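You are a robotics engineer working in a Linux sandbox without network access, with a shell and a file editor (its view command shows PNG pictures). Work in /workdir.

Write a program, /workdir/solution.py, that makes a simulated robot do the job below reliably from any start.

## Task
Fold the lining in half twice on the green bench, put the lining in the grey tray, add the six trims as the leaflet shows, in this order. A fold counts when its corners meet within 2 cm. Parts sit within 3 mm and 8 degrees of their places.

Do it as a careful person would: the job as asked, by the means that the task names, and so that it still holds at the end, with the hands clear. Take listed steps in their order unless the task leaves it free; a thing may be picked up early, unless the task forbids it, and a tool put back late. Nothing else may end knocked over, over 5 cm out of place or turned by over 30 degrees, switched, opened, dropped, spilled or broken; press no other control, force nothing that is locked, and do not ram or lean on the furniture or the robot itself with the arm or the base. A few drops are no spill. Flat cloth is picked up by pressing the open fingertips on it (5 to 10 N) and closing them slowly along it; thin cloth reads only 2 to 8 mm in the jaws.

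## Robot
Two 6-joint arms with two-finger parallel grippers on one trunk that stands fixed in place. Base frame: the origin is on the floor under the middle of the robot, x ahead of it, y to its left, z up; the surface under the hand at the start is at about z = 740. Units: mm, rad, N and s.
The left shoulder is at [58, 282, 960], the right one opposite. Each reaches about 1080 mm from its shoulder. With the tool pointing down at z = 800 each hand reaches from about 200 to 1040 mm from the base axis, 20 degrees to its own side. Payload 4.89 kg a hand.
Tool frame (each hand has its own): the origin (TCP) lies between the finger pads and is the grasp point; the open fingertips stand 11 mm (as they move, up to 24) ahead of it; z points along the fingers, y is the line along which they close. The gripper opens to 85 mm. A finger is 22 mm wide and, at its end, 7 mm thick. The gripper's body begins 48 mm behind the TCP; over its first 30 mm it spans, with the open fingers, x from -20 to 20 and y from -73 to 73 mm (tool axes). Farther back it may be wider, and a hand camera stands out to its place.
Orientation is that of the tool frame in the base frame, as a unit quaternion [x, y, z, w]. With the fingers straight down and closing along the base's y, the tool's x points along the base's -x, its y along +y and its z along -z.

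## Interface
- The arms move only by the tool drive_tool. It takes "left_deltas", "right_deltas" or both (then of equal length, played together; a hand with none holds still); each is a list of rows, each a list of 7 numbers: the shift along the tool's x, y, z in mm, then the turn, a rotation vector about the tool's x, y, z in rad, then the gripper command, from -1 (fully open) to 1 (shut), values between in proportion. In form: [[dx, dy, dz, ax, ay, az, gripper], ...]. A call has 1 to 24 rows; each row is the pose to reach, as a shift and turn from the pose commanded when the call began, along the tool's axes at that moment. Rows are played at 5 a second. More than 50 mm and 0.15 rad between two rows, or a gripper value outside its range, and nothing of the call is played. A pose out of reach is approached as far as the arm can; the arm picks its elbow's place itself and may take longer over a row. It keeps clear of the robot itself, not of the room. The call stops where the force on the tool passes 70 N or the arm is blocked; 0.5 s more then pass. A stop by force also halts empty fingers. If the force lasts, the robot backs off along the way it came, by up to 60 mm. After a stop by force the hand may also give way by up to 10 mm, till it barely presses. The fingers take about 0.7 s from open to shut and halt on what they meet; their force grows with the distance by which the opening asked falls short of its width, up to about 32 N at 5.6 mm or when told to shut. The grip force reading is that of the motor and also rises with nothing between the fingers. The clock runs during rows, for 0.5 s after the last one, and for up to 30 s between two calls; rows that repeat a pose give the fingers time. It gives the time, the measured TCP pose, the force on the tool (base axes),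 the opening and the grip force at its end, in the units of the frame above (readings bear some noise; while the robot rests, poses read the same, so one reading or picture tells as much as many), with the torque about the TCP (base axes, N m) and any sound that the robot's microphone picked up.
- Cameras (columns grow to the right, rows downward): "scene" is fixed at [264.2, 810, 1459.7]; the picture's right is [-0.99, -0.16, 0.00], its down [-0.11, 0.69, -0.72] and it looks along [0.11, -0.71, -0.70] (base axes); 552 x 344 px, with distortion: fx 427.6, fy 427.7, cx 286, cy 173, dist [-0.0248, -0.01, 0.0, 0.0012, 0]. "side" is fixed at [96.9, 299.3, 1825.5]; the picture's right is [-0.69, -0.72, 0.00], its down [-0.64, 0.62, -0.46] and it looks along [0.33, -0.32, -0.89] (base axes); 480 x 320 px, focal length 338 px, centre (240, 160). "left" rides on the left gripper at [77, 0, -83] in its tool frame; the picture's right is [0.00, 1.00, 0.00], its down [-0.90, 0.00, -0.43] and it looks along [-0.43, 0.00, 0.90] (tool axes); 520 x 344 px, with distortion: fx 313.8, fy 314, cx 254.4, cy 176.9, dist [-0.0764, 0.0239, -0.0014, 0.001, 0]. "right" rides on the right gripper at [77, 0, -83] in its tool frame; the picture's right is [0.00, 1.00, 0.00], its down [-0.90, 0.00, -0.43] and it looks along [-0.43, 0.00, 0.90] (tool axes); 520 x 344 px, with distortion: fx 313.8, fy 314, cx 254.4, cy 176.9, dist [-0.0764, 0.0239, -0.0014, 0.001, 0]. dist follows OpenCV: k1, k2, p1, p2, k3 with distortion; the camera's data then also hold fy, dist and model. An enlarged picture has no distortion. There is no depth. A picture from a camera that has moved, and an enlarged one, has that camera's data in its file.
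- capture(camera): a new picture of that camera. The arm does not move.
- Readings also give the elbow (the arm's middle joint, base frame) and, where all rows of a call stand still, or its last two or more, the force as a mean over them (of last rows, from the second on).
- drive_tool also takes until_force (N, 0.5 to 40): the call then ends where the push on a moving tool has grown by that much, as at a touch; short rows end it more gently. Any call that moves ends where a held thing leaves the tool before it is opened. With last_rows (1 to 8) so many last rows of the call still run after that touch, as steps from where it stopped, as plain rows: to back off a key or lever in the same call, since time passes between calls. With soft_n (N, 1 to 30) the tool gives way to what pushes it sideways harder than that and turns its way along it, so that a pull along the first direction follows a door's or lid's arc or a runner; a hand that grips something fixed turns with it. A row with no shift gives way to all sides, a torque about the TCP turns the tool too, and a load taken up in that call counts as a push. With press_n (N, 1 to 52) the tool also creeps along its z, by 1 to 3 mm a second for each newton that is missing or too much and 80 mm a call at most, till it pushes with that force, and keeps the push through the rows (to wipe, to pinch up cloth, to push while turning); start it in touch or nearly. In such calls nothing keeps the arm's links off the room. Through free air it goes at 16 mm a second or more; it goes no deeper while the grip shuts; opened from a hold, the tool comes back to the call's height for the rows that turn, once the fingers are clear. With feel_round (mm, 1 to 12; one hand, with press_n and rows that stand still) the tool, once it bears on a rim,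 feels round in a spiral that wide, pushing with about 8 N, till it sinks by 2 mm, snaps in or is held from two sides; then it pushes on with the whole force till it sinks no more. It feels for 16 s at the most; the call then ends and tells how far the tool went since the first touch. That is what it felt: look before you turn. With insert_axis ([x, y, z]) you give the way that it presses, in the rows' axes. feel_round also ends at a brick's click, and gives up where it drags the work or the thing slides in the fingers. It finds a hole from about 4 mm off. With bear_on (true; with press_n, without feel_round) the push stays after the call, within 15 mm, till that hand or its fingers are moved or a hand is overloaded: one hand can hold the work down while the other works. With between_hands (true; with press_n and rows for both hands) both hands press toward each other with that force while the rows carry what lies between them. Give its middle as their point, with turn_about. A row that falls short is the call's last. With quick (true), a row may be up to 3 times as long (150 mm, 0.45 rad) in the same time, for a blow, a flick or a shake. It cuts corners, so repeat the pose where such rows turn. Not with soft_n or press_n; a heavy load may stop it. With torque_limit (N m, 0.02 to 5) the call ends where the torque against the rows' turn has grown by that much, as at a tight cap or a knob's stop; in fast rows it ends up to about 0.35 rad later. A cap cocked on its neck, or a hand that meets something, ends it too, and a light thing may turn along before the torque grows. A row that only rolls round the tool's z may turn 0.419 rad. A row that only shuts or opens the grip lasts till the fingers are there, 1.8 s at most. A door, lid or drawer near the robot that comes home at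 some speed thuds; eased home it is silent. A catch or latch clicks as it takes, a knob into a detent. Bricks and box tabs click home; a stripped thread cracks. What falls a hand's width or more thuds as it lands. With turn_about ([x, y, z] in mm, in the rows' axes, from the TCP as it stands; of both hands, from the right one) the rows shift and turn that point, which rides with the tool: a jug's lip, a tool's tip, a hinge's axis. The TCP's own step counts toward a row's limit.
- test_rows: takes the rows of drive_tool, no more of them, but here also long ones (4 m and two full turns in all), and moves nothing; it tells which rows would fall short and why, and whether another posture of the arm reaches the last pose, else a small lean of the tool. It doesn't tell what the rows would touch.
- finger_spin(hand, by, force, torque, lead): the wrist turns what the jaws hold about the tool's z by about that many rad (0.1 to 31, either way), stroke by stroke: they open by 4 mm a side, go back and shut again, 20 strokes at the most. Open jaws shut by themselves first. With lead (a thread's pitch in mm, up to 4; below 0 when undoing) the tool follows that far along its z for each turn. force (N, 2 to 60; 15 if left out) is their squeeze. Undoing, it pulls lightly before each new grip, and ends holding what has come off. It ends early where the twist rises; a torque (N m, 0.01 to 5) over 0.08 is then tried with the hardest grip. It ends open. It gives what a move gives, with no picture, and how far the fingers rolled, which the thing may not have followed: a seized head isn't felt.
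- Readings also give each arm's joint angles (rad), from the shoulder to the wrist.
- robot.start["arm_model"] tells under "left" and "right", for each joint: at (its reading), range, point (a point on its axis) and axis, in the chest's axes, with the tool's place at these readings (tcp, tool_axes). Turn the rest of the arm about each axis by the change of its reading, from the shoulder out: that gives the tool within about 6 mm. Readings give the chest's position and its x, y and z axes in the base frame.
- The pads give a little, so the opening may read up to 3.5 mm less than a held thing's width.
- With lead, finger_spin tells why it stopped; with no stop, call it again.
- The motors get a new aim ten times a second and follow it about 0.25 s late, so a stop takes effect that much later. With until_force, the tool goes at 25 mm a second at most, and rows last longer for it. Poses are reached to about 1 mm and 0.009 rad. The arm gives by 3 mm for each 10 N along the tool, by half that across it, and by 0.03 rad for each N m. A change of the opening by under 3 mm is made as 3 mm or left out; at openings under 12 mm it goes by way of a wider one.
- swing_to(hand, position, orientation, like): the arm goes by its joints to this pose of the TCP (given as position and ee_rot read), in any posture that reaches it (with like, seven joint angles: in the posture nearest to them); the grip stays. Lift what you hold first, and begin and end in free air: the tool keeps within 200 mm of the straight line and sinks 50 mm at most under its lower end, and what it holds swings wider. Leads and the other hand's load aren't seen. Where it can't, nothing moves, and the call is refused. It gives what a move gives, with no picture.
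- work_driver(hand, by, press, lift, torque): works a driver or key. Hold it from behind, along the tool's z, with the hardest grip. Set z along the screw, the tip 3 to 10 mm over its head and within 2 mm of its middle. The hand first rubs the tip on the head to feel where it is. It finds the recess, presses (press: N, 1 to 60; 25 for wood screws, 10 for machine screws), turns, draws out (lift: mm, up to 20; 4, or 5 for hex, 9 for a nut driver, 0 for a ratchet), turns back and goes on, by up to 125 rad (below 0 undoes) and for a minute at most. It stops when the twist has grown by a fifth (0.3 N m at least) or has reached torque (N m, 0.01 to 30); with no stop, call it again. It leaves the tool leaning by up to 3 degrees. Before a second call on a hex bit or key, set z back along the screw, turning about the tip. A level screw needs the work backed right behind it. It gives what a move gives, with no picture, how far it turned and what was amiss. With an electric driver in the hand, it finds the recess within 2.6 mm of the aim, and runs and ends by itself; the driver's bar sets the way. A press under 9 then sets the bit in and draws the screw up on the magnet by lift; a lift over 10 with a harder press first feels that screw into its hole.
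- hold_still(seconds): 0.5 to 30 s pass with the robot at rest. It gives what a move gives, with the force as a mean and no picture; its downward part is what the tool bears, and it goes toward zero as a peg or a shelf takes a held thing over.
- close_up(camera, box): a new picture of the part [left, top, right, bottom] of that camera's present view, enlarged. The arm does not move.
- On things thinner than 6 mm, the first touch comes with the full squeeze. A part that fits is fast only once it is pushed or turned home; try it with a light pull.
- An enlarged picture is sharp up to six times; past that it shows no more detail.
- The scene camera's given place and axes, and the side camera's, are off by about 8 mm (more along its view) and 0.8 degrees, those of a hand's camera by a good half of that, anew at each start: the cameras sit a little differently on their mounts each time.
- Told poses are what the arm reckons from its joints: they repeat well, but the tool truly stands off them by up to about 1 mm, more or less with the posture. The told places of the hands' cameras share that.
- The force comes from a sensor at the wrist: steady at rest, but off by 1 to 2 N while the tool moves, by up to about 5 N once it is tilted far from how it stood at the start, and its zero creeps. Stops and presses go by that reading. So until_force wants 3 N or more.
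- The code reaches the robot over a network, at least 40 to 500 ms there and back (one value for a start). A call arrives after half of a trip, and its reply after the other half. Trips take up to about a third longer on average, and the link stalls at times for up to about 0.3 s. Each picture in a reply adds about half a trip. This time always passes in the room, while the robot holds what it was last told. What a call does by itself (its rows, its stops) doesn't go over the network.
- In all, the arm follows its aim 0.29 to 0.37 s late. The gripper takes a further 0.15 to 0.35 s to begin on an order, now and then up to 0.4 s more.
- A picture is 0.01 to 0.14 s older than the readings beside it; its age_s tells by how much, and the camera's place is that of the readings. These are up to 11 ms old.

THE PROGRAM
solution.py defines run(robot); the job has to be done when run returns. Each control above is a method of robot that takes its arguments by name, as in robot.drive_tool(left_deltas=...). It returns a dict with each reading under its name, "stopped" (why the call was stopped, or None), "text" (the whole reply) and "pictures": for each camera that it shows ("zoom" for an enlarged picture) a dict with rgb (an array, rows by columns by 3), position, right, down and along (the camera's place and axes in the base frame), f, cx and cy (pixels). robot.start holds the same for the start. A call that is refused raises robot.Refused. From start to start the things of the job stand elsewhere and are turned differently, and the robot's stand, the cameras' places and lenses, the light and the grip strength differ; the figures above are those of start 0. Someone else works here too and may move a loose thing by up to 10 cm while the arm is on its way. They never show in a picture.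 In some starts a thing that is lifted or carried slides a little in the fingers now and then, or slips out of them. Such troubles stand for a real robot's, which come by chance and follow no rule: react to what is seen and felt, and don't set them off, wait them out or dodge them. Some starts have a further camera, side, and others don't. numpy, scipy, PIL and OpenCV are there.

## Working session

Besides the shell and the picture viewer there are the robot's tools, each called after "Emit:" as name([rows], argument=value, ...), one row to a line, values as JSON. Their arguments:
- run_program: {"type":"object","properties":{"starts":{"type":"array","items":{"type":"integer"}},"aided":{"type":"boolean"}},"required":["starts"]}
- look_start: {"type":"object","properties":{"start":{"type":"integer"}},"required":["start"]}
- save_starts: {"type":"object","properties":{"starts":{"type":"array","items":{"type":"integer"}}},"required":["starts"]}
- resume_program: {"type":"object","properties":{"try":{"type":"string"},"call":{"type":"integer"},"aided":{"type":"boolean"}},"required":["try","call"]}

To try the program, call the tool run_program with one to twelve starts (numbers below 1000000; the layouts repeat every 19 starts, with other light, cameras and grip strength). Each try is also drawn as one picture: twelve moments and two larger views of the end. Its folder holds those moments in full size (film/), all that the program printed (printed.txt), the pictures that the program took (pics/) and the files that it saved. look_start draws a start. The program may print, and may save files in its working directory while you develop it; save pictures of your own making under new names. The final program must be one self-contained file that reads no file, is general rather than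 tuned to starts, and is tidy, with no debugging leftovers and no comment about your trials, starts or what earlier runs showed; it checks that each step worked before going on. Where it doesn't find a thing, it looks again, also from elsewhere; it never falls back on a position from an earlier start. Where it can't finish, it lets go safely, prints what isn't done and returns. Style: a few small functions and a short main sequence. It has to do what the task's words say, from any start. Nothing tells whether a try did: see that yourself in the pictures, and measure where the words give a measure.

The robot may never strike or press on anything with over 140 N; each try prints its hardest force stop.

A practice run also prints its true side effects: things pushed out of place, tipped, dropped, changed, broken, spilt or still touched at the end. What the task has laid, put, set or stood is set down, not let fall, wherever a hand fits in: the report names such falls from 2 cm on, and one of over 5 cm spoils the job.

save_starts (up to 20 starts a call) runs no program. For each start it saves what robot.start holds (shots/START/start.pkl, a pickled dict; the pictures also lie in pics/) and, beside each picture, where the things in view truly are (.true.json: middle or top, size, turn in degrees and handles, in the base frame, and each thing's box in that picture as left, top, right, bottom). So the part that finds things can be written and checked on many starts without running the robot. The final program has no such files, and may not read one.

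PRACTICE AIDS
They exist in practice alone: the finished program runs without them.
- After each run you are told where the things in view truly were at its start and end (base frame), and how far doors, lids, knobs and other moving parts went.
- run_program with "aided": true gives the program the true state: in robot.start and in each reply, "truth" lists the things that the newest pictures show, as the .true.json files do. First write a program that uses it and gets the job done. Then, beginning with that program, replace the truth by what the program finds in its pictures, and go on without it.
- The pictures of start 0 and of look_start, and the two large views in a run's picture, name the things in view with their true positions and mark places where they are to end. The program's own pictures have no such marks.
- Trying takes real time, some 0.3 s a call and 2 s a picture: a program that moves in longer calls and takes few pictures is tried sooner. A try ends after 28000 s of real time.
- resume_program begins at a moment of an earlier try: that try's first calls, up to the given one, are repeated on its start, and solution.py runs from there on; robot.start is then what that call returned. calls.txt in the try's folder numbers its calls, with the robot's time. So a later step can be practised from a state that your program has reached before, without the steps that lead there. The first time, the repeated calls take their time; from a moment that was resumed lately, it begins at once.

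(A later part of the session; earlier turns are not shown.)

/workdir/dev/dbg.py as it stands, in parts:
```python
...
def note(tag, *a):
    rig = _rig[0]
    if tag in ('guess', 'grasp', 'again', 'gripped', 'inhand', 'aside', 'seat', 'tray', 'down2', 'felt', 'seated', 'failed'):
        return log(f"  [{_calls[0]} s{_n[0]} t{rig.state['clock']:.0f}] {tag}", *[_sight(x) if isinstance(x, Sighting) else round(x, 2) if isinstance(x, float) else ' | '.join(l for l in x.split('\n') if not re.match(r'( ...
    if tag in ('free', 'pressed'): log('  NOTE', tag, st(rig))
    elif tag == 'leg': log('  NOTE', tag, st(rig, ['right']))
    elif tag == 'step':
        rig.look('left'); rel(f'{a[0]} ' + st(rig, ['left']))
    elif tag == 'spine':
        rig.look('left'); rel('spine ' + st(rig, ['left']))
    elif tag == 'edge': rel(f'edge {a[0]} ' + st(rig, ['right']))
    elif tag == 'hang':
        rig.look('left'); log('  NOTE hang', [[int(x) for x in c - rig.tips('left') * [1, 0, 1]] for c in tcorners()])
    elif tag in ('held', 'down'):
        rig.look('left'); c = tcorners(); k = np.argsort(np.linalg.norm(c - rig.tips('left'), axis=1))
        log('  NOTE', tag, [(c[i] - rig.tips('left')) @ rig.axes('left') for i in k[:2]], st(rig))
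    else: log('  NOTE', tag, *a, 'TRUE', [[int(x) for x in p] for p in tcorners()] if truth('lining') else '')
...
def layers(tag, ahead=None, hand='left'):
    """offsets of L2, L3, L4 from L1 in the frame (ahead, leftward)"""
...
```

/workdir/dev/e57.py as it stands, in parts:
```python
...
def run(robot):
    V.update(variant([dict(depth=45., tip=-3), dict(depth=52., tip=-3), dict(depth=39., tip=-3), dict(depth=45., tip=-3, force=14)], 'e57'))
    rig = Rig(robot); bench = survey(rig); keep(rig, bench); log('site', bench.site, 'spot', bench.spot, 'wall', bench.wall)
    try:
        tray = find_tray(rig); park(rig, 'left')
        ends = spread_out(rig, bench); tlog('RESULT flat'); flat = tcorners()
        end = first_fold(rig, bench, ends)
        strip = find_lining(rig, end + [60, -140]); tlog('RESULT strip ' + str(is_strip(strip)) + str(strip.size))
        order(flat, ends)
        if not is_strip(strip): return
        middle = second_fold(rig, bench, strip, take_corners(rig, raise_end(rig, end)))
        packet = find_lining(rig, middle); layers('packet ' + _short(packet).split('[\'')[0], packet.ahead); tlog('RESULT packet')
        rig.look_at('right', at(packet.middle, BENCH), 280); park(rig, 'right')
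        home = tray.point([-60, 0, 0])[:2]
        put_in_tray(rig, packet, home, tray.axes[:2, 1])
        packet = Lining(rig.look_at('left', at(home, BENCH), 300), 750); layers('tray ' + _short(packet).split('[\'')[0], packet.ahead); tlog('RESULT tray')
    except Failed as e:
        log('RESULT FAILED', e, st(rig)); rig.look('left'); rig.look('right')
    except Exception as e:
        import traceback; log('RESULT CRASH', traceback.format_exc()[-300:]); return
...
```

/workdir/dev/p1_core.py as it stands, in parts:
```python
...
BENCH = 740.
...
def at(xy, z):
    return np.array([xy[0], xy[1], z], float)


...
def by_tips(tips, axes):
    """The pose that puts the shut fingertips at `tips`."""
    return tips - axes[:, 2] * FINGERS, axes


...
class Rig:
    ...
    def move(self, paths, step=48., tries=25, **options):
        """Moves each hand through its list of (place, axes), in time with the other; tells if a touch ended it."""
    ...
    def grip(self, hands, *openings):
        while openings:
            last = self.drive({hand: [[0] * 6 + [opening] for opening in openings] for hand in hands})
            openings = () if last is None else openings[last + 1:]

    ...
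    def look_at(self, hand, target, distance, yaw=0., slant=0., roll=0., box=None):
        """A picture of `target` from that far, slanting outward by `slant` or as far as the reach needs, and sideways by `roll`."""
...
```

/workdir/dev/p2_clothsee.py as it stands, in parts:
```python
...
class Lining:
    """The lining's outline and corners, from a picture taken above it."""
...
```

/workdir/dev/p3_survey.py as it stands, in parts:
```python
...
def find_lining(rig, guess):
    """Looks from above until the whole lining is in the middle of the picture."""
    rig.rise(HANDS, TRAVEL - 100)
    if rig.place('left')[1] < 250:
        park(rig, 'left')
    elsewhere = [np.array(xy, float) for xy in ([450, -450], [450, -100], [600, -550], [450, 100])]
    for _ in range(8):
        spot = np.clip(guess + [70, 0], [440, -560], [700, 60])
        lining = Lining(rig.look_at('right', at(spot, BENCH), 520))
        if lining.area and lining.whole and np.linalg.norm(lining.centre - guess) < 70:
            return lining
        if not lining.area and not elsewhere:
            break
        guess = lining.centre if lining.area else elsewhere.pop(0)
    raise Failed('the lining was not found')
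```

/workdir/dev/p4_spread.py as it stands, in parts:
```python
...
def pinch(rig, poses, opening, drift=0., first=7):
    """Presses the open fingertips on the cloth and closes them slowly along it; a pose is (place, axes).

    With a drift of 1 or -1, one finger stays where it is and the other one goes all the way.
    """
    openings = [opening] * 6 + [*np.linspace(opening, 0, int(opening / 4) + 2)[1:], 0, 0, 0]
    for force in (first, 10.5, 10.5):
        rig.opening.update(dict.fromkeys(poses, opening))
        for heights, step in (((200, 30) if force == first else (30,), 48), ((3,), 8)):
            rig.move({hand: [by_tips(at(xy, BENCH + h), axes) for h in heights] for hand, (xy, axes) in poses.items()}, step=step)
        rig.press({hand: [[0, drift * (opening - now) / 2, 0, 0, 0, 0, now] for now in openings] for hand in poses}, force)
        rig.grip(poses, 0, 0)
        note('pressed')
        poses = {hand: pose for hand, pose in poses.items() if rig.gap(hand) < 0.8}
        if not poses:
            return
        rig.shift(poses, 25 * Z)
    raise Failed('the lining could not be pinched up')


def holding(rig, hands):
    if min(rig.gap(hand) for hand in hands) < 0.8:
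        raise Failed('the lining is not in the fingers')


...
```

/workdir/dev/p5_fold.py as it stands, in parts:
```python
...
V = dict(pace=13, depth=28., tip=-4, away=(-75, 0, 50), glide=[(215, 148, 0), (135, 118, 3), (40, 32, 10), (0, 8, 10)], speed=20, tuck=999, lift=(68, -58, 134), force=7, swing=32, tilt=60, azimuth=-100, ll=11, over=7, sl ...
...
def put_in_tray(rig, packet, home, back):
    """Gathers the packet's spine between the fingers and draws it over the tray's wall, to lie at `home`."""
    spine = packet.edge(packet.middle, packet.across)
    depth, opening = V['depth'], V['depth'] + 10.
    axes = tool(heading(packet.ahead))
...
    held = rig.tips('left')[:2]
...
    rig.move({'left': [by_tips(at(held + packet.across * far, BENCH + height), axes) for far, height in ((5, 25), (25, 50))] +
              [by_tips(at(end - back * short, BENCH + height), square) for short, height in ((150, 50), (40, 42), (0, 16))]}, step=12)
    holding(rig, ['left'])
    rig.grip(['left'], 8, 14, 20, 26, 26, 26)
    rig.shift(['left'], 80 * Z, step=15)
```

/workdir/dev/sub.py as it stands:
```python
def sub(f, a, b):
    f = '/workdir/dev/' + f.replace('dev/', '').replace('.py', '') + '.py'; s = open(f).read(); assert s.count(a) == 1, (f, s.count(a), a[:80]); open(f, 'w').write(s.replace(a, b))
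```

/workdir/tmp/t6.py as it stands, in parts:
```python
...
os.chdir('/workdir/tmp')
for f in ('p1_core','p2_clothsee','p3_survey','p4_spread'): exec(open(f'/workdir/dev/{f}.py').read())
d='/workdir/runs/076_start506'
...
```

View /workdir/tmp/a.png

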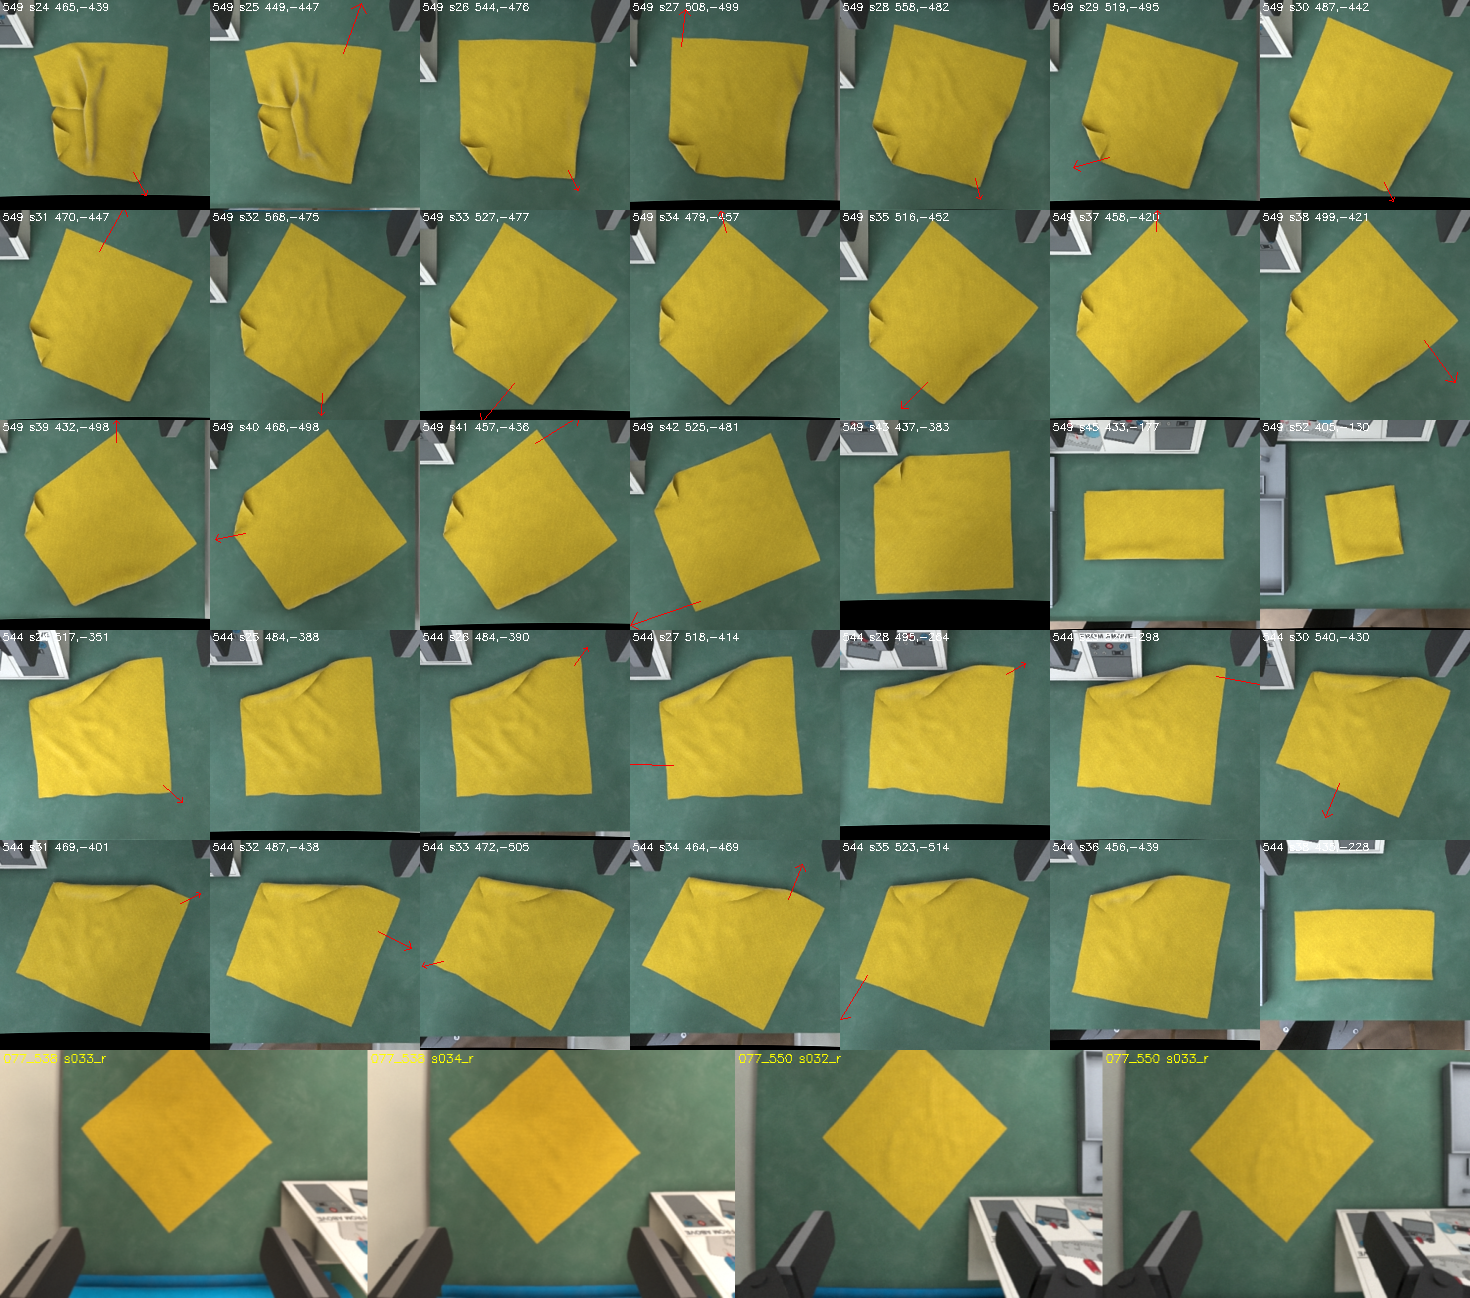

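```bash
cd /workdir; cat > tmp/ed.py <<'E'
from sub import sub
sub('p4_spread', "np.linspace(opening, 0, int(opening / 4) + 2)[1:]", "np.linspace(opening, 0, min(int(opening / 4) + 2, 16))[1:]")
sub('p3_survey', '''    for _ in range(8):
        spot = np.clip(guess + [70, 0], [440, -560], [700, 60])
        lining = Lining(rig.look_at('right', at(spot, BENCH), 520))''', '''    for beyond in (50, 45, 15, 70, 30, 0, 50, 15):
        spot = np.clip(guess + [beyond, 0], [420, -560], [700, 60])
        lining = Lining(rig.look_at('right', at(spot, BENCH), 535))''')
sub('p5_fold', "V['depth'], V['depth'] + 10.", "V['depth'], V['depth'] + 8.")
sub('p5_fold', '''    rig.move({'left': [by_tips(at(held + packet.across * far, BENCH + height), axes) for far, height in ((5, 25), (25, 50))] +
              [by_tips(''', '''    note('stage', 'shut')
    rig.move({'left': [by_tips(at(held + packet.across * far, BENCH + height), axes) for far, height in ((5, 25), (25, 50))]}, step=12)
    note('stage', 'up')
    rig.move({'left': [by_tips(''')
sub('p5_fold', '''    holding(rig, ['left'])
    rig.grip(['left'], 8, 14, 20, 26, 26, 26)''', '''    holding(rig, ['left'])
    note('stage', 'in')
    rig.grip(['left'], 8, 14, 20, 26, 26, 26)''')
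sub('dbg', "    elif tag == 'leg':", "    elif tag == 'stage': layers(a[0])\n    elif tag == 'leg':")
s = open('dev/e57.py').read()
s = s.replace("[dict(depth=45., tip=-3), dict(depth=52., tip=-3), dict(depth=39., tip=-3), dict(depth=45., tip=-3, force=14)]", "[dict(depth=69., tip=-2), dict(depth=69., tip=-2, force=16), dict(depth=60., tip=-2, force=12), dict(depth=75., tip=-2, force=12)]")
open('dev/e57.py','w').write(s)
E
PYTHONPATH=dev python3 tmp/ed.py; dev/mk e57
```

```text
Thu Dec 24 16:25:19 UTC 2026
checked 1531 lines DUPLICATES {'find_lining'}
```

```bash
cd /workdir; ls dev; wc -l dev/p*.py dev/dbg.py dev/e57.py; cat dev/e57.py; cat dev/mk
```

```text
check.py
dbg.py
e40.py
e41.py
e42.py
e43.py
e44.py
e45.py
e50.py
e51.py
e52.py
e53.py
e54.py
e55.py
e56.py
e57.py
e58.py
mk
old
p1_core.py
p2_clothsee.py
p3_survey.py
p4_spread.py
p5_fold.py
p6_trimsee.py
p7_trims.py
sub.py
t_cal.py
t_cal2.py
t_corn.py
t_tray0.py
  349 dev/p1_core.py
  117 dev/p2_clothsee.py
   99 dev/p3_survey.py
  175 dev/p4_spread.py
  172 dev/p5_fold.py
  167 dev/p6_trimsee.py
  291 dev/p7_trims.py
  134 dev/dbg.py
   26 dev/e57.py
 1530 total
trace('find_lining', 'first_fold', 'raise_end', 'take_corners', 'second_fold', 'put_in_tray', 'survey', 'put_down', 'opening_pull', 'towing_pull', state=('pinch', 'slide'))
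def run(robot):
    V.update(variant([dict(depth=69., tip=-2), dict(depth=69., tip=-2, force=16), dict(depth=60., tip=-2, force=12), dict(depth=75., tip=-2, force=12)], 'e57'))
    rig = Rig(robot); bench = survey(rig); keep(rig, bench); log('site', bench.site, 'spot', bench.spot, 'wall', bench.wall)
    try:
        tray = find_tray(rig); park(rig, 'left')
        ends = spread_out(rig, bench); tlog('RESULT flat'); flat = tcorners()
        end = first_fold(rig, bench, ends)
        strip = find_lining(rig, end + [60, -140]); tlog('RESULT strip ' + str(is_strip(strip)) + str(strip.size))
        order(flat, ends)
        if not is_strip(strip): return
        middle = second_fold(rig, bench, strip, take_corners(rig, raise_end(rig, end)))
        packet = find_lining(rig, middle); layers('packet ' + _short(packet).split('[\'')[0], packet.ahead); tlog('RESULT packet')
        rig.look_at('right', at(packet.middle, BENCH), 280); park(rig, 'right')
        home = tray.point([-60, 0, 0])[:2]
        put_in_tray(rig, packet, home, tray.axes[:2, 1])
        packet = Lining(rig.look_at('left', at(home, BENCH), 300), 750); layers('tray ' + _short(packet).split('[\'')[0], packet.ahead); tlog('RESULT tray')
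    except Failed as e:
        log('RESULT FAILED', e, st(rig)); rig.look('left'); rig.look('right')
    except Exception as e:
        import traceback; log('RESULT CRASH', traceback.format_exc()[-300:]); return
_fl = find_lining
def find_lining(rig, *a):
    if rig.state['clock'] > 640: raise RuntimeError('time')
    return _fl(rig, *a)
CAP[0] = 520
#!/bin/bash
cd /workdir; f=""; for n in "$@"; do f="$f dev/$n.py"; rm -f tmp/count_$n; done; cat dev/p[0-9]_*.py dev/dbg.py $f > solution.py; python3 -m py_compile solution.py; date
python3 /workdir/dev/check.py
```

```bash
cd /workdir; cat dev/p1_core.py
```

```text
"""Spreads the lining, folds it twice, lays it in the tray and adds the six trims.

Lengths are in mm, in the base frame. Everything is found with the two hand cameras.
"""
import re
from contextlib import suppress
from itertools import product

import cv2
import numpy as np
from scipy import ndimage
from scipy.optimize import least_squares
from scipy.signal import find_peaks
from scipy.spatial.transform import Rotation

HANDS = ('left', 'right')
SHOULDER = {'left': np.array([60., 420.]), 'right': np.array([60., -420.])}
REACH = 880.            # from a shoulder's axis, with the tool pointing down
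BENCH = 740.
TRAVEL = 1080.          # tool height that clears everything on the bench
OPEN = 85.
FINGERS = 24.           # the shut fingertips stand this far ahead of the TCP
X, Y, Z = np.eye(3)
CAMERA_AT = np.array([77., 0., -83.])
CAMERA_AXIS = np.array([-0.4305, 0., 0.9026])
CAMERA_TILT = 25.5


class Failed(Exception):
    """A step could not be done."""


# ---------------------------------------------------------------- geometry

def unit(v):
    return np.asarray(v, float) / np.linalg.norm(v)


def at(xy, z):
    return np.array([xy[0], xy[1], z], float)


def heading(v):
    return np.degrees(np.arctan2(v[1], v[0]))


def bearing(degrees):
    return np.stack([np.cos(np.radians(degrees)), np.sin(np.radians(degrees))], -1)


def leftward(v):
    return np.array([-v[1], v[0]])


def turned(xy, degrees):
    return xy[..., :1] * bearing(degrees) + xy[..., 1:] * bearing(degrees + 90)


def half_turn(degrees, around=0.):
    """The angle, give or take half turns, that lies nearest to `around`."""
    return (degrees - around + 90) % 180 - 90 + around


def tool(yaw=0., lean=0.):
    """Tool axes: fingers down, leaning away from the camera's side by `lean`, turned by `yaw`."""
    return Rotation.from_euler('yz', [180 - lean, yaw], degrees=True).as_matrix()


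def turn(axis, degrees):
    return Rotation.from_rotvec(unit(axis) * np.radians(degrees)).as_matrix()


def blend(axes, other, share):
    return axes @ Rotation.from_rotvec(Rotation.from_matrix(axes.T @ other).as_rotvec() * share).as_matrix()


def reach_of_fingers(opening):
    return FINGERS - 13 * (opening / OPEN) ** 3


def by_tips(tips, axes):
    """The pose that puts the shut fingertips at `tips`."""
    return tips - axes[:, 2] * FINGERS, axes


def wrist(hand, place, axes):
    """Where the wrist and the forearm's end stand for a pose of the tool, and the heading of the arm."""
    side = 1 if hand == 'right' else -1
    centre = place - 242 * axes[:, 2]
    out = centre[:2] - SHOULDER[hand]
    course = heading(out) - side * np.degrees(np.arcsin(min(134 / np.linalg.norm(out), 1)))
    inward = side * at(leftward(bearing(course)), 0)
    return centre, centre + 100 * side * unit(np.cross(inward, axes[:, 2])) - 127 * inward, course


def twist(hand, place, axes):
    """How far the wrist is rolled for that pose; it stops just short of half a turn either way."""
    return (heading(axes[:, 1]) - 90 - wrist(hand, place, axes)[2] + 180) % 360 - 180


def off_body(hand, tips, axes):
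    """The pose at `tips`, leaning outward as far as it takes to keep the wrist off the robot."""
    for lean in range(45):
        place, leaning = by_tips(tips, turn(Y, lean) @ axes)
        if np.linalg.norm(wrist(hand, place, leaning)[0][:2] - SHOULDER[hand]) > np.interp(place[2], [850, 1090], [290, 180]):
            break
    return place, leaning


def meeting(places, rays):
    """The point nearest to all the rays, and by how much they miss it."""
    across = np.eye(3) - np.asarray(rays)[:, :, None] * np.asarray(rays)[:, None]
    point = np.linalg.solve(across.sum(0), np.einsum('nij,nj->i', across, places))
    return point, np.linalg.norm(np.einsum('nij,nj->ni', across, point - places), axis=1).max()


# ---------------------------------------------------------------- cameras

class View:
    """A picture with its camera; `fix` corrects the camera's place on its mount."""

    def __init__(self, picture, fix=np.zeros(6)):
        told = np.array([picture['right'], picture['down'], picture['along']]).T
        self.picture, self.rgb = picture, picture['rgb']
        self.place = picture['position'] + told @ fix[:3]
        self.axes = told @ Rotation.from_rotvec(fix[3:]).as_matrix()
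        self.lens = np.array([[picture['f'], 0, picture['cx']],
                              [0, picture.get('fy', picture['f']), picture['cy']], [0, 0, 1]])
        self.dist = np.array(picture.get('dist', np.zeros(5)), float)
        self.shades = {}

    def shade(self, blur):
        if blur not in self.shades:
            self.shades[blur] = np.log(cv2.GaussianBlur(self.rgb.astype(np.float32), (0, 0), blur) + 10)
        return self.shades[blur]

    def shows(self, pixels):
        """Whether those pixels lie in the picture and beside the open fingers."""
        aside, down = np.moveaxis((pixels - self.lens[:2, 2]) / np.diag(self.lens)[:2], -1, 0)
        return np.all((pixels > 0) & (pixels < self.rgb.shape[1::-1]), -1) & ((down < 0.17) | (np.abs(aside) < 0.33))

    def rays(self, pixels):
        flat = cv2.undistortPoints(np.reshape(pixels, (-1, 1, 2)).astype(float), self.lens, self.dist)[:, 0]
        rays = np.c_[flat, np.ones(len(flat))] @ self.axes.T
        return rays / np.linalg.norm(rays, axis=1, keepdims=True)

    def points(self, pixels, z):
        rays = self.rays(pixels)
        return self.place + rays * (z - self.place[2]) / rays[:, 2:]

    def pixels(self, points):
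        seen = (np.asarray(points, float) - self.place) @ self.axes
        depth = np.maximum(seen[..., 2], 1.)
        x, y = seen[..., 0] / depth, seen[..., 1] / depth
        k1, k2, p1, p2, k3 = self.dist
        r2 = np.minimum(x * x + y * y, 2.)
        gain = 1 + r2 * (k1 + r2 * (k2 + r2 * k3))
        bent = np.stack([x * gain + 2 * p1 * x * y + p2 * (r2 + 2 * x * x),
                         y * gain + 2 * p2 * x * y + p1 * (r2 + 2 * y * y)], -1)
        return bent * np.diag(self.lens)[:2] + self.lens[:2, 2]

    def plan(self, origin, size, z, cell=1.):
        """The picture laid on the level z: rows run along x and columns along y from `origin`."""
        x, y = np.meshgrid(*(o + np.arange(0, s, cell) for o, s in zip(origin, size)), indexing='ij')
        uv = self.pixels(np.stack([x, y, np.full_like(x, z)], -1)).astype(np.float32)
        return cv2.remap(self.rgb, uv[..., 0], uv[..., 1], cv2.INTER_CUBIC)


def feature_tracks(pictures):
    """Rows of (track, picture, column, row) for the features that three pictures or more share."""
    beside_fingers = np.full(pictures[0]['rgb'].shape[:2], 255, np.uint8)
    beside_fingers[215:, :165] = beside_fingers[215:, 345:] = 0
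    sift = cv2.SIFT_create(contrastThreshold=0.02, enable_precise_upscale=True)
    found = [sift.detectAndCompute(cv2.cvtColor(p['rgb'], cv2.COLOR_RGB2GRAY), beside_fingers) for p in pictures]
    tracks = {}
    for i, (spots, marks) in enumerate(found):
        for j, (other_spots, other_marks) in enumerate(found):
            if i != j and min(len(spots), len(other_spots)) > 2:
                for best, second in cv2.BFMatcher().knnMatch(marks, other_marks, 2):
                    if best.distance < 0.75 * second.distance:
                        track = tracks.setdefault((i, best.queryIdx), [(i, *spots[best.queryIdx].pt)])
                        track.append((j, *other_spots[best.trainIdx].pt))
    return np.array([(n, *sight) for n, track in enumerate(tracks.values()) if len(track) > 2 for sight in track])


def mount_error(pictures):
    """The shift and turn of a hand camera that make the rays to shared features meet."""
    scale = np.array([5, 5, 5, .01, .01, .01])

    def misses(x, sights):
        track = sights[:, 0].astype(int)
        rays, places = np.zeros((2, len(sights), 3))
        for j in np.unique(sights[:, 1]).astype(int):
            view, mine = View(pictures[j], x * scale), sights[:, 1] == j
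            rays[mine], places[mine] = view.rays(sights[mine, 2:]), view.place
        across = np.eye(3) - rays[:, :, None] * rays[:, None]
        a, b = np.zeros((track.max() + 1, 3, 3)) + 1e-9 * np.eye(3), np.zeros((track.max() + 1, 3, 1))
        np.add.at(a, track, across)
        np.add.at(b, track, across @ places[:, :, None])
        towards = np.linalg.solve(a, b)[track, :, 0] - places
        return pictures[0]['f'] * np.cross(rays, towards / np.linalg.norm(towards, axis=1, keepdims=True))

    sights, x = feature_tracks(pictures), np.zeros(6)
    for gate in (12, 3, 1.2):
        if len(sights) < 100:
            return None
        kept = sights[~np.isin(sights[:, 0], sights[np.linalg.norm(misses(x, sights), axis=1) > gate, 0])]
        if len(kept) < 100:
            return None
        x = least_squares(lambda v: np.r_[misses(v, kept).ravel(), v], x, loss='soft_l1', f_scale=gate / 4).x
    return x * scale


# ---------------------------------------------------------------- motion

class Rig:
    """The robot, moved by poses in the base frame."""

    def __init__(self, robot):
        self.robot, self.state = robot, robot.start
        self.opening = {hand: OPEN for hand in HANDS}
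        self.fix = {hand: np.zeros(6) for hand in HANDS}

    def place(self, hand):
        return np.array(self.state[hand + '_position'], float)

    def axes(self, hand):
        return Rotation.from_quat(self.state[hand + '_ee_rot']).as_matrix()

    def tips(self, hand):
        return self.place(hand) + self.axes(hand)[:, 2] * FINGERS

    def gap(self, hand):
        return self.state[hand + '_finger_gap']

    def force(self, hand):
        return np.array(self.state[hand + '_wrist_force'], float)

    def drive(self, rows, **options):
        """Plays rows of (shift, turn, opening) for each hand; tells the row that ended the call early, if any."""
        deltas = {hand + '_deltas': [[*map(float, row[:6]), float(np.clip(1 - 2 * row[6] / OPEN, -1, 1))] for row in r]
                  for hand, r in rows.items()}
        self.state = self.robot.drive_tool(**deltas, **options)
        stop = self.state['stopped'] or ''
        short = np.array(re.findall(r'row (\d+):.*?short by ([\d.]+) mm and ([\d.]+) rad', self.state['text']), float)
        ends = [int(row) for row in re.findall(r'in row (\d+)', stop)] + [int(row) for row, _, _ in short]
        last = min(ends) - 1 if ends else None
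        self.opening.update({hand: r[-1 if last is None else min(last, len(r) - 1)][6] for hand, r in rows.items()})
        if any(mm > 8 or rad > 0.08 for _, mm, rad in short):
            raise Failed('an arm could not get where it had to')
        if stop and not (self.touched() or 'left the tool' in stop or 'feel_round' in options):
            raise Failed('a hand met something')
        return last

    def touched(self):
        return 'as much as was asked' in (self.state['stopped'] or '')

    def press(self, rows, force):
        """Plays rows without turns while the tools press, going on where the cloth shifts in the fingers."""
        rows = {hand: np.array(r, float) for hand, r in rows.items()}
        while len(next(iter(rows.values()))):
            last = self.drive(rows, press_n=force)
            if last is None:
                break
            rows = {hand: r[last + 1:] - np.r_[r[min(last, len(r) - 1), :6], 0] for hand, r in rows.items()}

    def plot(self, paths, step):
        """Poses at most `step` apart through each hand's goals, starting where it stands."""
        poses = {hand: [(self.place(hand), self.axes(hand))] for hand in paths}
        for goals in zip(*paths.values()):
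            legs = {hand: (*poses[hand][-1], place, poses[hand][-1][1] if axes is None else axes)
                    for hand, (place, axes) in zip(paths, goals)}
            count = 1 + int(max(max(np.linalg.norm(end - start) / step, Rotation.from_matrix(old.T @ new).magnitude() / 0.14)
                                for start, old, end, new in legs.values()))
            for hand, (start, old, end, new) in legs.items():
                poses[hand] += [(start + (end - start) * k, blend(old, new, k)) for k in np.arange(1, count + 1) / count]
        return poses

    def move(self, paths, step=48., tries=25, **options):
        """Moves each hand through its list of (place, axes), in time with the other; tells if a touch ended it."""
        poses = self.plot(paths, step)
        count = len(next(iter(poses.values()))) - 1
        for first in range(0, count, 24):
            rows = {}
            for hand, track in poses.items():
                origin, frame = track[first]
                rows[hand] = [[*frame.T @ (place - origin), *Rotation.from_matrix(frame.T @ axes).as_rotvec(),
                               self.opening[hand]] for place, axes in track[first + 1:first + 25]]
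            last = self.drive(rows, **options)
            if self.touched():
                return True
            if last is not None and not tries:
                raise Failed('an arm could not get where it had to')
            if last is not None:
                rest = min(first + last + 2, count + (not self.state['stopped']))
                return self.move({hand: track[rest:] for hand, track in poses.items()}, step, tries - 1, **options)
        return False

    def route(self, hand, place, axes):
        """The poses of a way to that pose on which the wrist does not roll against its stop."""
        old, new = twist(hand, self.place(hand), self.axes(hand)), twist(hand, place, axes)
        middle = (self.place(hand) + place) / 2
        return [(middle, tool(wrist(hand, middle, tool())[2] + (old + new) / 2))] * int(abs(new - old) > 140) + [(place, axes)]

    def reaches(self, hand, path):
        origin, frame = self.place(hand), self.axes(hand)
        rows = [[*frame.T @ (place - origin), *Rotation.from_matrix(frame.T @ axes).as_rotvec(), 0.] for place, axes in path]
        return 'hand would fall short' not in self.robot.test_rows(**{hand + '_deltas': np.array(rows).tolist()})['text']

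    def go(self, hand, place, axes=None, **options):
        return self.move({hand: [(place, axes)]}, **options)

    def shift(self, hands, by, **options):
        return self.move({hand: [(self.place(hand) + by, None)] for hand in hands}, **options)

    def rise(self, hands, z):
        """Up to that height; an outstretched arm is drawn in on the way."""
        paths = {}
        for hand in hands:
            out = wrist(hand, self.place(hand), self.axes(hand))[0][:2] - SHOULDER[hand]
            if self.place(hand)[2] < z - 3:
                paths[hand] = [(at(self.place(hand)[:2] - unit(out) * max(np.linalg.norm(out) - 830, 0), z), None)]
        if paths:
            self.move(paths)

    def grip(self, hands, *openings):
        while openings:
            last = self.drive({hand: [[0] * 6 + [opening] for opening in openings] for hand in hands})
            openings = () if last is None else openings[last + 1:]

    def wait(self, seconds=0.5):
        self.state = self.robot.hold_still(seconds=seconds)

    def look(self, hand, box=None):
        if box is None:
            return View(self.robot.capture(camera=hand)['pictures'][hand], self.fix[hand])
        return View(self.robot.close_up(camera=hand, box=box)['pictures']['zoom'], self.fix[hand])

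    def look_at(self, hand, target, distance, yaw=0., slant=0., roll=0., box=None):
        """A picture of `target` from that far, slanting outward by `slant` or as far as the reach needs, and sideways by `roll`."""
        for slant in np.arange(slant, slant + 41, 4):
            axes = turn(at(bearing(yaw), 0), roll) @ tool(yaw, slant - CAMERA_TILT)
            place = target - axes @ (CAMERA_AXIS * distance + CAMERA_AT)
            if np.linalg.norm(wrist(hand, place, axes)[1] - at(SHOULDER[hand], 960)) < 795:
                break
        self.opening[hand] = OPEN
        self.move({hand: self.route(hand, place, axes)})
        self.wait()
        return self.look(hand, box)
```

```bash
cd /workdir; cat dev/p5_fold.py
```

```text
# ---------------------------------------------------------------- folding the lining

V = dict(pace=13, depth=28., tip=-4, away=(-75, 0, 50), glide=[(215, 148, 0), (135, 118, 3), (40, 32, 10), (0, 8, 10)], speed=20, tuck=999, lift=(68, -58, 134), force=7, swing=32, tilt=60, azimuth=-100, ll=11, over=7, slack=9, a1=30, h3=12, regrip=44, sweep=((25, 20, 1), (45, 25, 0.5)))


def first_fold(rig, bench, ends):
    """Lifts the lining by the ends of its middle line and drapes it towards the robot; tells where the crease ends."""
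    across = ends['left'] - ends['right']
    half = np.linalg.norm(across) / 2
    pinch(rig, {hand: (end - SIGN[hand] * unit(across) * INSET, tool(heading(across) - 90 - 90 * SIGN[hand]))
                for hand, end in ends.items()}, 42.)
    crease = np.array([max(370, bench.site[0] - 115), bench.site[1]])

    def poses(hand, *way):
        return [off_body(hand, at(crease + [x, SIGN[hand] * (half - INSET)], BENCH + height),
                         turn(Y, -trail * (hand == 'right')) @ tool(-90 * SIGN[hand])) for x, height, trail in way]

    rig.move({hand: [(rig.place(hand) + 155 * Z, None), *poses(hand, V['glide'][0])] for hand in HANDS}, step=15)
    rig.wait(1.5)
    holding(rig, HANDS)
    note('hang')
    rig.move({hand: poses(hand, *V['glide'][1:]) for hand in HANDS}, step=V['speed'])
    end = rig.tips('left')[:2]
    rig.grip(HANDS, 8, 14, 24, 24, 24)
    rig.move({hand: [(rig.place(hand) - rig.axes(hand)[:, 2] * 45, None)] for hand in HANDS}, step=8)
    return end


def is_strip(lining):
    return np.abs(lining.size - [SIDE / 2 + 3, SIDE + 4]).max() < 9 and lining.fill > 0.94


def raise_end(rig, end):
    """The right hand takes the standing crease at its left end and lifts it; tells where the two corners stand out."""
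    rig.opening['right'] = V['regrip']
    rig.move({'right': [by_tips(at(end, BENCH + height), tool(90)) for height in (150, 30)]})
    rig.go('right', *by_tips(at(end, BENCH + 5), tool(90)), step=8)
    rig.grip(['right'], *np.linspace(V['regrip'], 0, 8)[1:], 0, 0, 0)
    holding(rig, ['right'])
    lift = [by_tips(at(end, BENCH) + np.multiply(V['lift'], [k * k, k * k, k]),
                    turn(Y, -20 * k) @ turn(X, V['swing'] * k) @ tool(90)) for k in (1 / 3, 2 / 3, 1)]
    for attempt in range(3):
        rig.move({'right': lift[1::-1] + lift[1:] if attempt else lift}, step=10)
        holding(rig, ['right'])
        corner, parted = sight_corners(rig)
        if parted < 18:
            break
    return corner


def sight_corners(rig):
    """Where the raised corners are, seen from two sides, and how far they have parted."""
    top = rig.tips('right') - INSET * rig.axes('right')[:, 0]
    guess = top + 135 * rig.axes('right')[:, 2]
    rig.opening['left'] = 60
    rig.go('left', guess + [0, 150, 190], tool(45, -25))
    places, rays, parted = [], [], 0
    for aside in (-15, 115):
        rig.go('left', guess + [aside, 75, 125], tool(90, -42))
        rig.wait()
        view = rig.look('left')
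        tips = hanging_tips(view, guess)
        places, rays = places + [view.place], rays + [unit(tips.mean(0))]
        parted = max(parted, np.linalg.norm(np.ptp(tips, axis=0)) * np.linalg.norm(guess - view.place))
    corner, miss = meeting(places, rays)
    note('corner', corner, round(miss), round(parted), top)
    if miss > 12 or abs(np.linalg.norm(corner - top) - 140) > 25:
        raise Failed('the corners of the lining were not found')
    return corner, parted


def take_corners(rig, corner):
    """The left hand takes both layers beside the raised corners; tells how far from the corners it holds them."""
    top = rig.tips('right') - INSET * rig.axes('right')[:, 0]
    pointing = at(bearing(V['azimuth']) * np.sin(np.radians(V['tilt'])), -np.cos(np.radians(V['tilt'])))

    def grasp(back):
        down = unit(corner - top)
        up = -unit(down - pointing * (down @ pointing))
        return by_tips(corner - 30 * down + pointing * (20 - back), np.c_[up, np.cross(pointing, up), pointing])

    rig.go('left', *grasp(45), step=30)
    rig.go('left', *grasp(0), step=8)
    rig.grip(['left'], *np.linspace(60, 0, 10)[1:], 0, 0, 0)
    holding(rig, HANDS)
    note('held', rig)
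    return np.abs((corner - rig.tips('left')) @ rig.axes('left'))[[0, 2]]


def sight_tail(rig, guess):
    """The outer corner of the strip's end that lies on the bench, and the direction of that end."""
    rig.wait()
    seen = Lining(rig.look('left'), BENCH + 3)
    corner = min(seen.corners(), key=lambda c: np.linalg.norm(c.place - guess)) if seen.area else None
    if corner is None or np.linalg.norm(corner.place - guess) > 45:
        raise Failed('the other end of the lining was not seen')
    edges = [unit(corner.place - seen.outline[(corner.index + k) % len(seen.outline)]) for k in (-70, 70)]
    return corner.place, max(edges, key=lambda edge: edge[0])


def second_fold(rig, bench, strip, inset):
    """Draws the strip towards the tray by its held end, and lays this end on the other."""
    width = np.linalg.norm(rig.tips('left') - rig.tips('right')) - 3

    def tips(xy, height, over, trail, ahead=X[:2], slack=0):
        """Both hands' fingertips and axes; `over` is how far the end has been turned over, in degrees."""
        square = turn(Z, heading(ahead))
        return {'left': (at(xy, BENCH + height), square @ turn(Y, V['ll']) @ turn(X, trail) @ tool()),
                'right': (at(xy - ahead * (width - slack), BENCH + height + 2),
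                          square @ turn(Y, np.interp(over, [135, 170], [-18, -10])) @ tool(90 - over))}

    def carry(*stages):
        rig.move({hand: [by_tips(*stage[hand]) for stage in stages] for hand in HANDS}, step=12)
        holding(rig, HANDS)

    x = strip.edge(strip.middle, strip.ahead)[0] - inset[0]
    tail = np.array([x + inset[0], np.clip(-200, *bench.site[1] + [-40, 35])])
    start = {hand: (rig.tips(hand), rig.axes(hand)) for hand in HANDS}
    level = tips(np.array([x, start['right'][0][1] + 20]), 115, 55, -30)
    stages = []
    for k in np.linspace(0.2, 1, 5):
        mixed = {hand: start[hand][0] * (1 - k) + level[hand][0] * k for hand in HANDS}
        mixed['left'] = mixed['right'] + unit(mixed['left'] - mixed['right']) * width
        stages.append({hand: (mixed[hand], blend(start[hand][1], level[hand][1], k)) for hand in HANDS})
    carry(*stages, tips(np.array([x, tail[1] + 170]), 150, 70, -15), tips(np.array([x, tail[1] + 150]), 185, 85, -2))
    corner, ahead = sight_tail(rig, tail)
    trail = next(t for t in range(V['a1'], -1, -3) if t < 3 or np.linalg.norm(
        wrist('left', *by_tips(*tips(corner - [inset[0], -inset[1]], 12, 180, t, ahead)['left']))[0][:2] - SHOULDER['left']) < REACH)
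    for leg, stages in enumerate(([(130, 140, 100, 0.2, 0), (65, 100, 135, 0.5, 0.5), (35, 62, 155, 0.8, 1)],
                                  [(12, 38, 172, 1, 1), (0, 12, 180, 1, 1)])):
        if leg:
            corner, ahead = sight_tail(rig, corner)
        back = leftward(ahead)
        goal = corner - ahead * (inset[0] + 5) + back * (inset[1] + V['over'])
        note('tail', corner, heading(ahead), width, inset, trail)
        carry(*[tips(goal + back * short, height, over, trail * share, ahead, 9 * slack) for short, height, over, share, slack in stages])
    note('down', rig)
    rig.grip(['right'], 8, 14, 20, 20, 20)
    out = -unit(rig.axes('right')[:, 2] + 0.2 * at(ahead, 0))
    rig.shift(['right'], 45 * out, step=6)
    rig.shift(['right'], 60 * Z)
    rig.go('right', *off_body('right', rig.tips('right') + V['away'], rig.axes('right')))
    rig.shift(['right'], 120 * Z)
    rig.grip(['left'], 8, 14, 20, 20, 20)
    rig.move({'left': [by_tips(*tips(goal - back * way, height, 180, trail * share, ahead)['left']) for way, height, share in V['sweep']]}, step=5)
    rig.shift(['left'], 40 * Z, step=10)
    rig.move({'left': [(rig.place('left') + [20, 30, 80], None), (rig.place('left') + [40, 300, 200], tool())]})
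    return corner + (back - ahead) * SIDE / 4


def is_packet(lining):
    return np.abs(lining.size - SIDE / 2 - 5).max() < 16 and lining.fill > 0.88


def put_in_tray(rig, packet, home, back):
    """Gathers the packet's spine between the fingers and draws it over the tray's wall, to lie at `home`."""
    spine = packet.edge(packet.middle, packet.across)
    depth, opening = V['depth'], V['depth'] + 8.
    axes = tool(heading(packet.ahead))
    pinch(rig, {'left': (spine + packet.across * (opening / 2 - depth), turn(at(packet.ahead, 0), V['tip']) @ axes)}, opening, -1, V['force'])
    held = rig.tips('left')[:2]
    end, square = home + back * (packet.size[1] / 2 - depth + 18), tool(heading(back) - 90)
    note('stage', 'shut')
    rig.move({'left': [by_tips(at(held + packet.across * far, BENCH + height), axes) for far, height in ((5, 25), (25, 50))]}, step=12)
    note('stage', 'up')
    rig.move({'left': [by_tips(at(end - back * short, BENCH + height), square) for short, height in ((150, 50), (40, 42), (0, 16))]}, step=12)
    holding(rig, ['left'])
    note('stage', 'in')
    rig.grip(['left'], 8, 14, 20, 26, 26, 26)
    rig.shift(['left'], 80 * Z, step=15)
```

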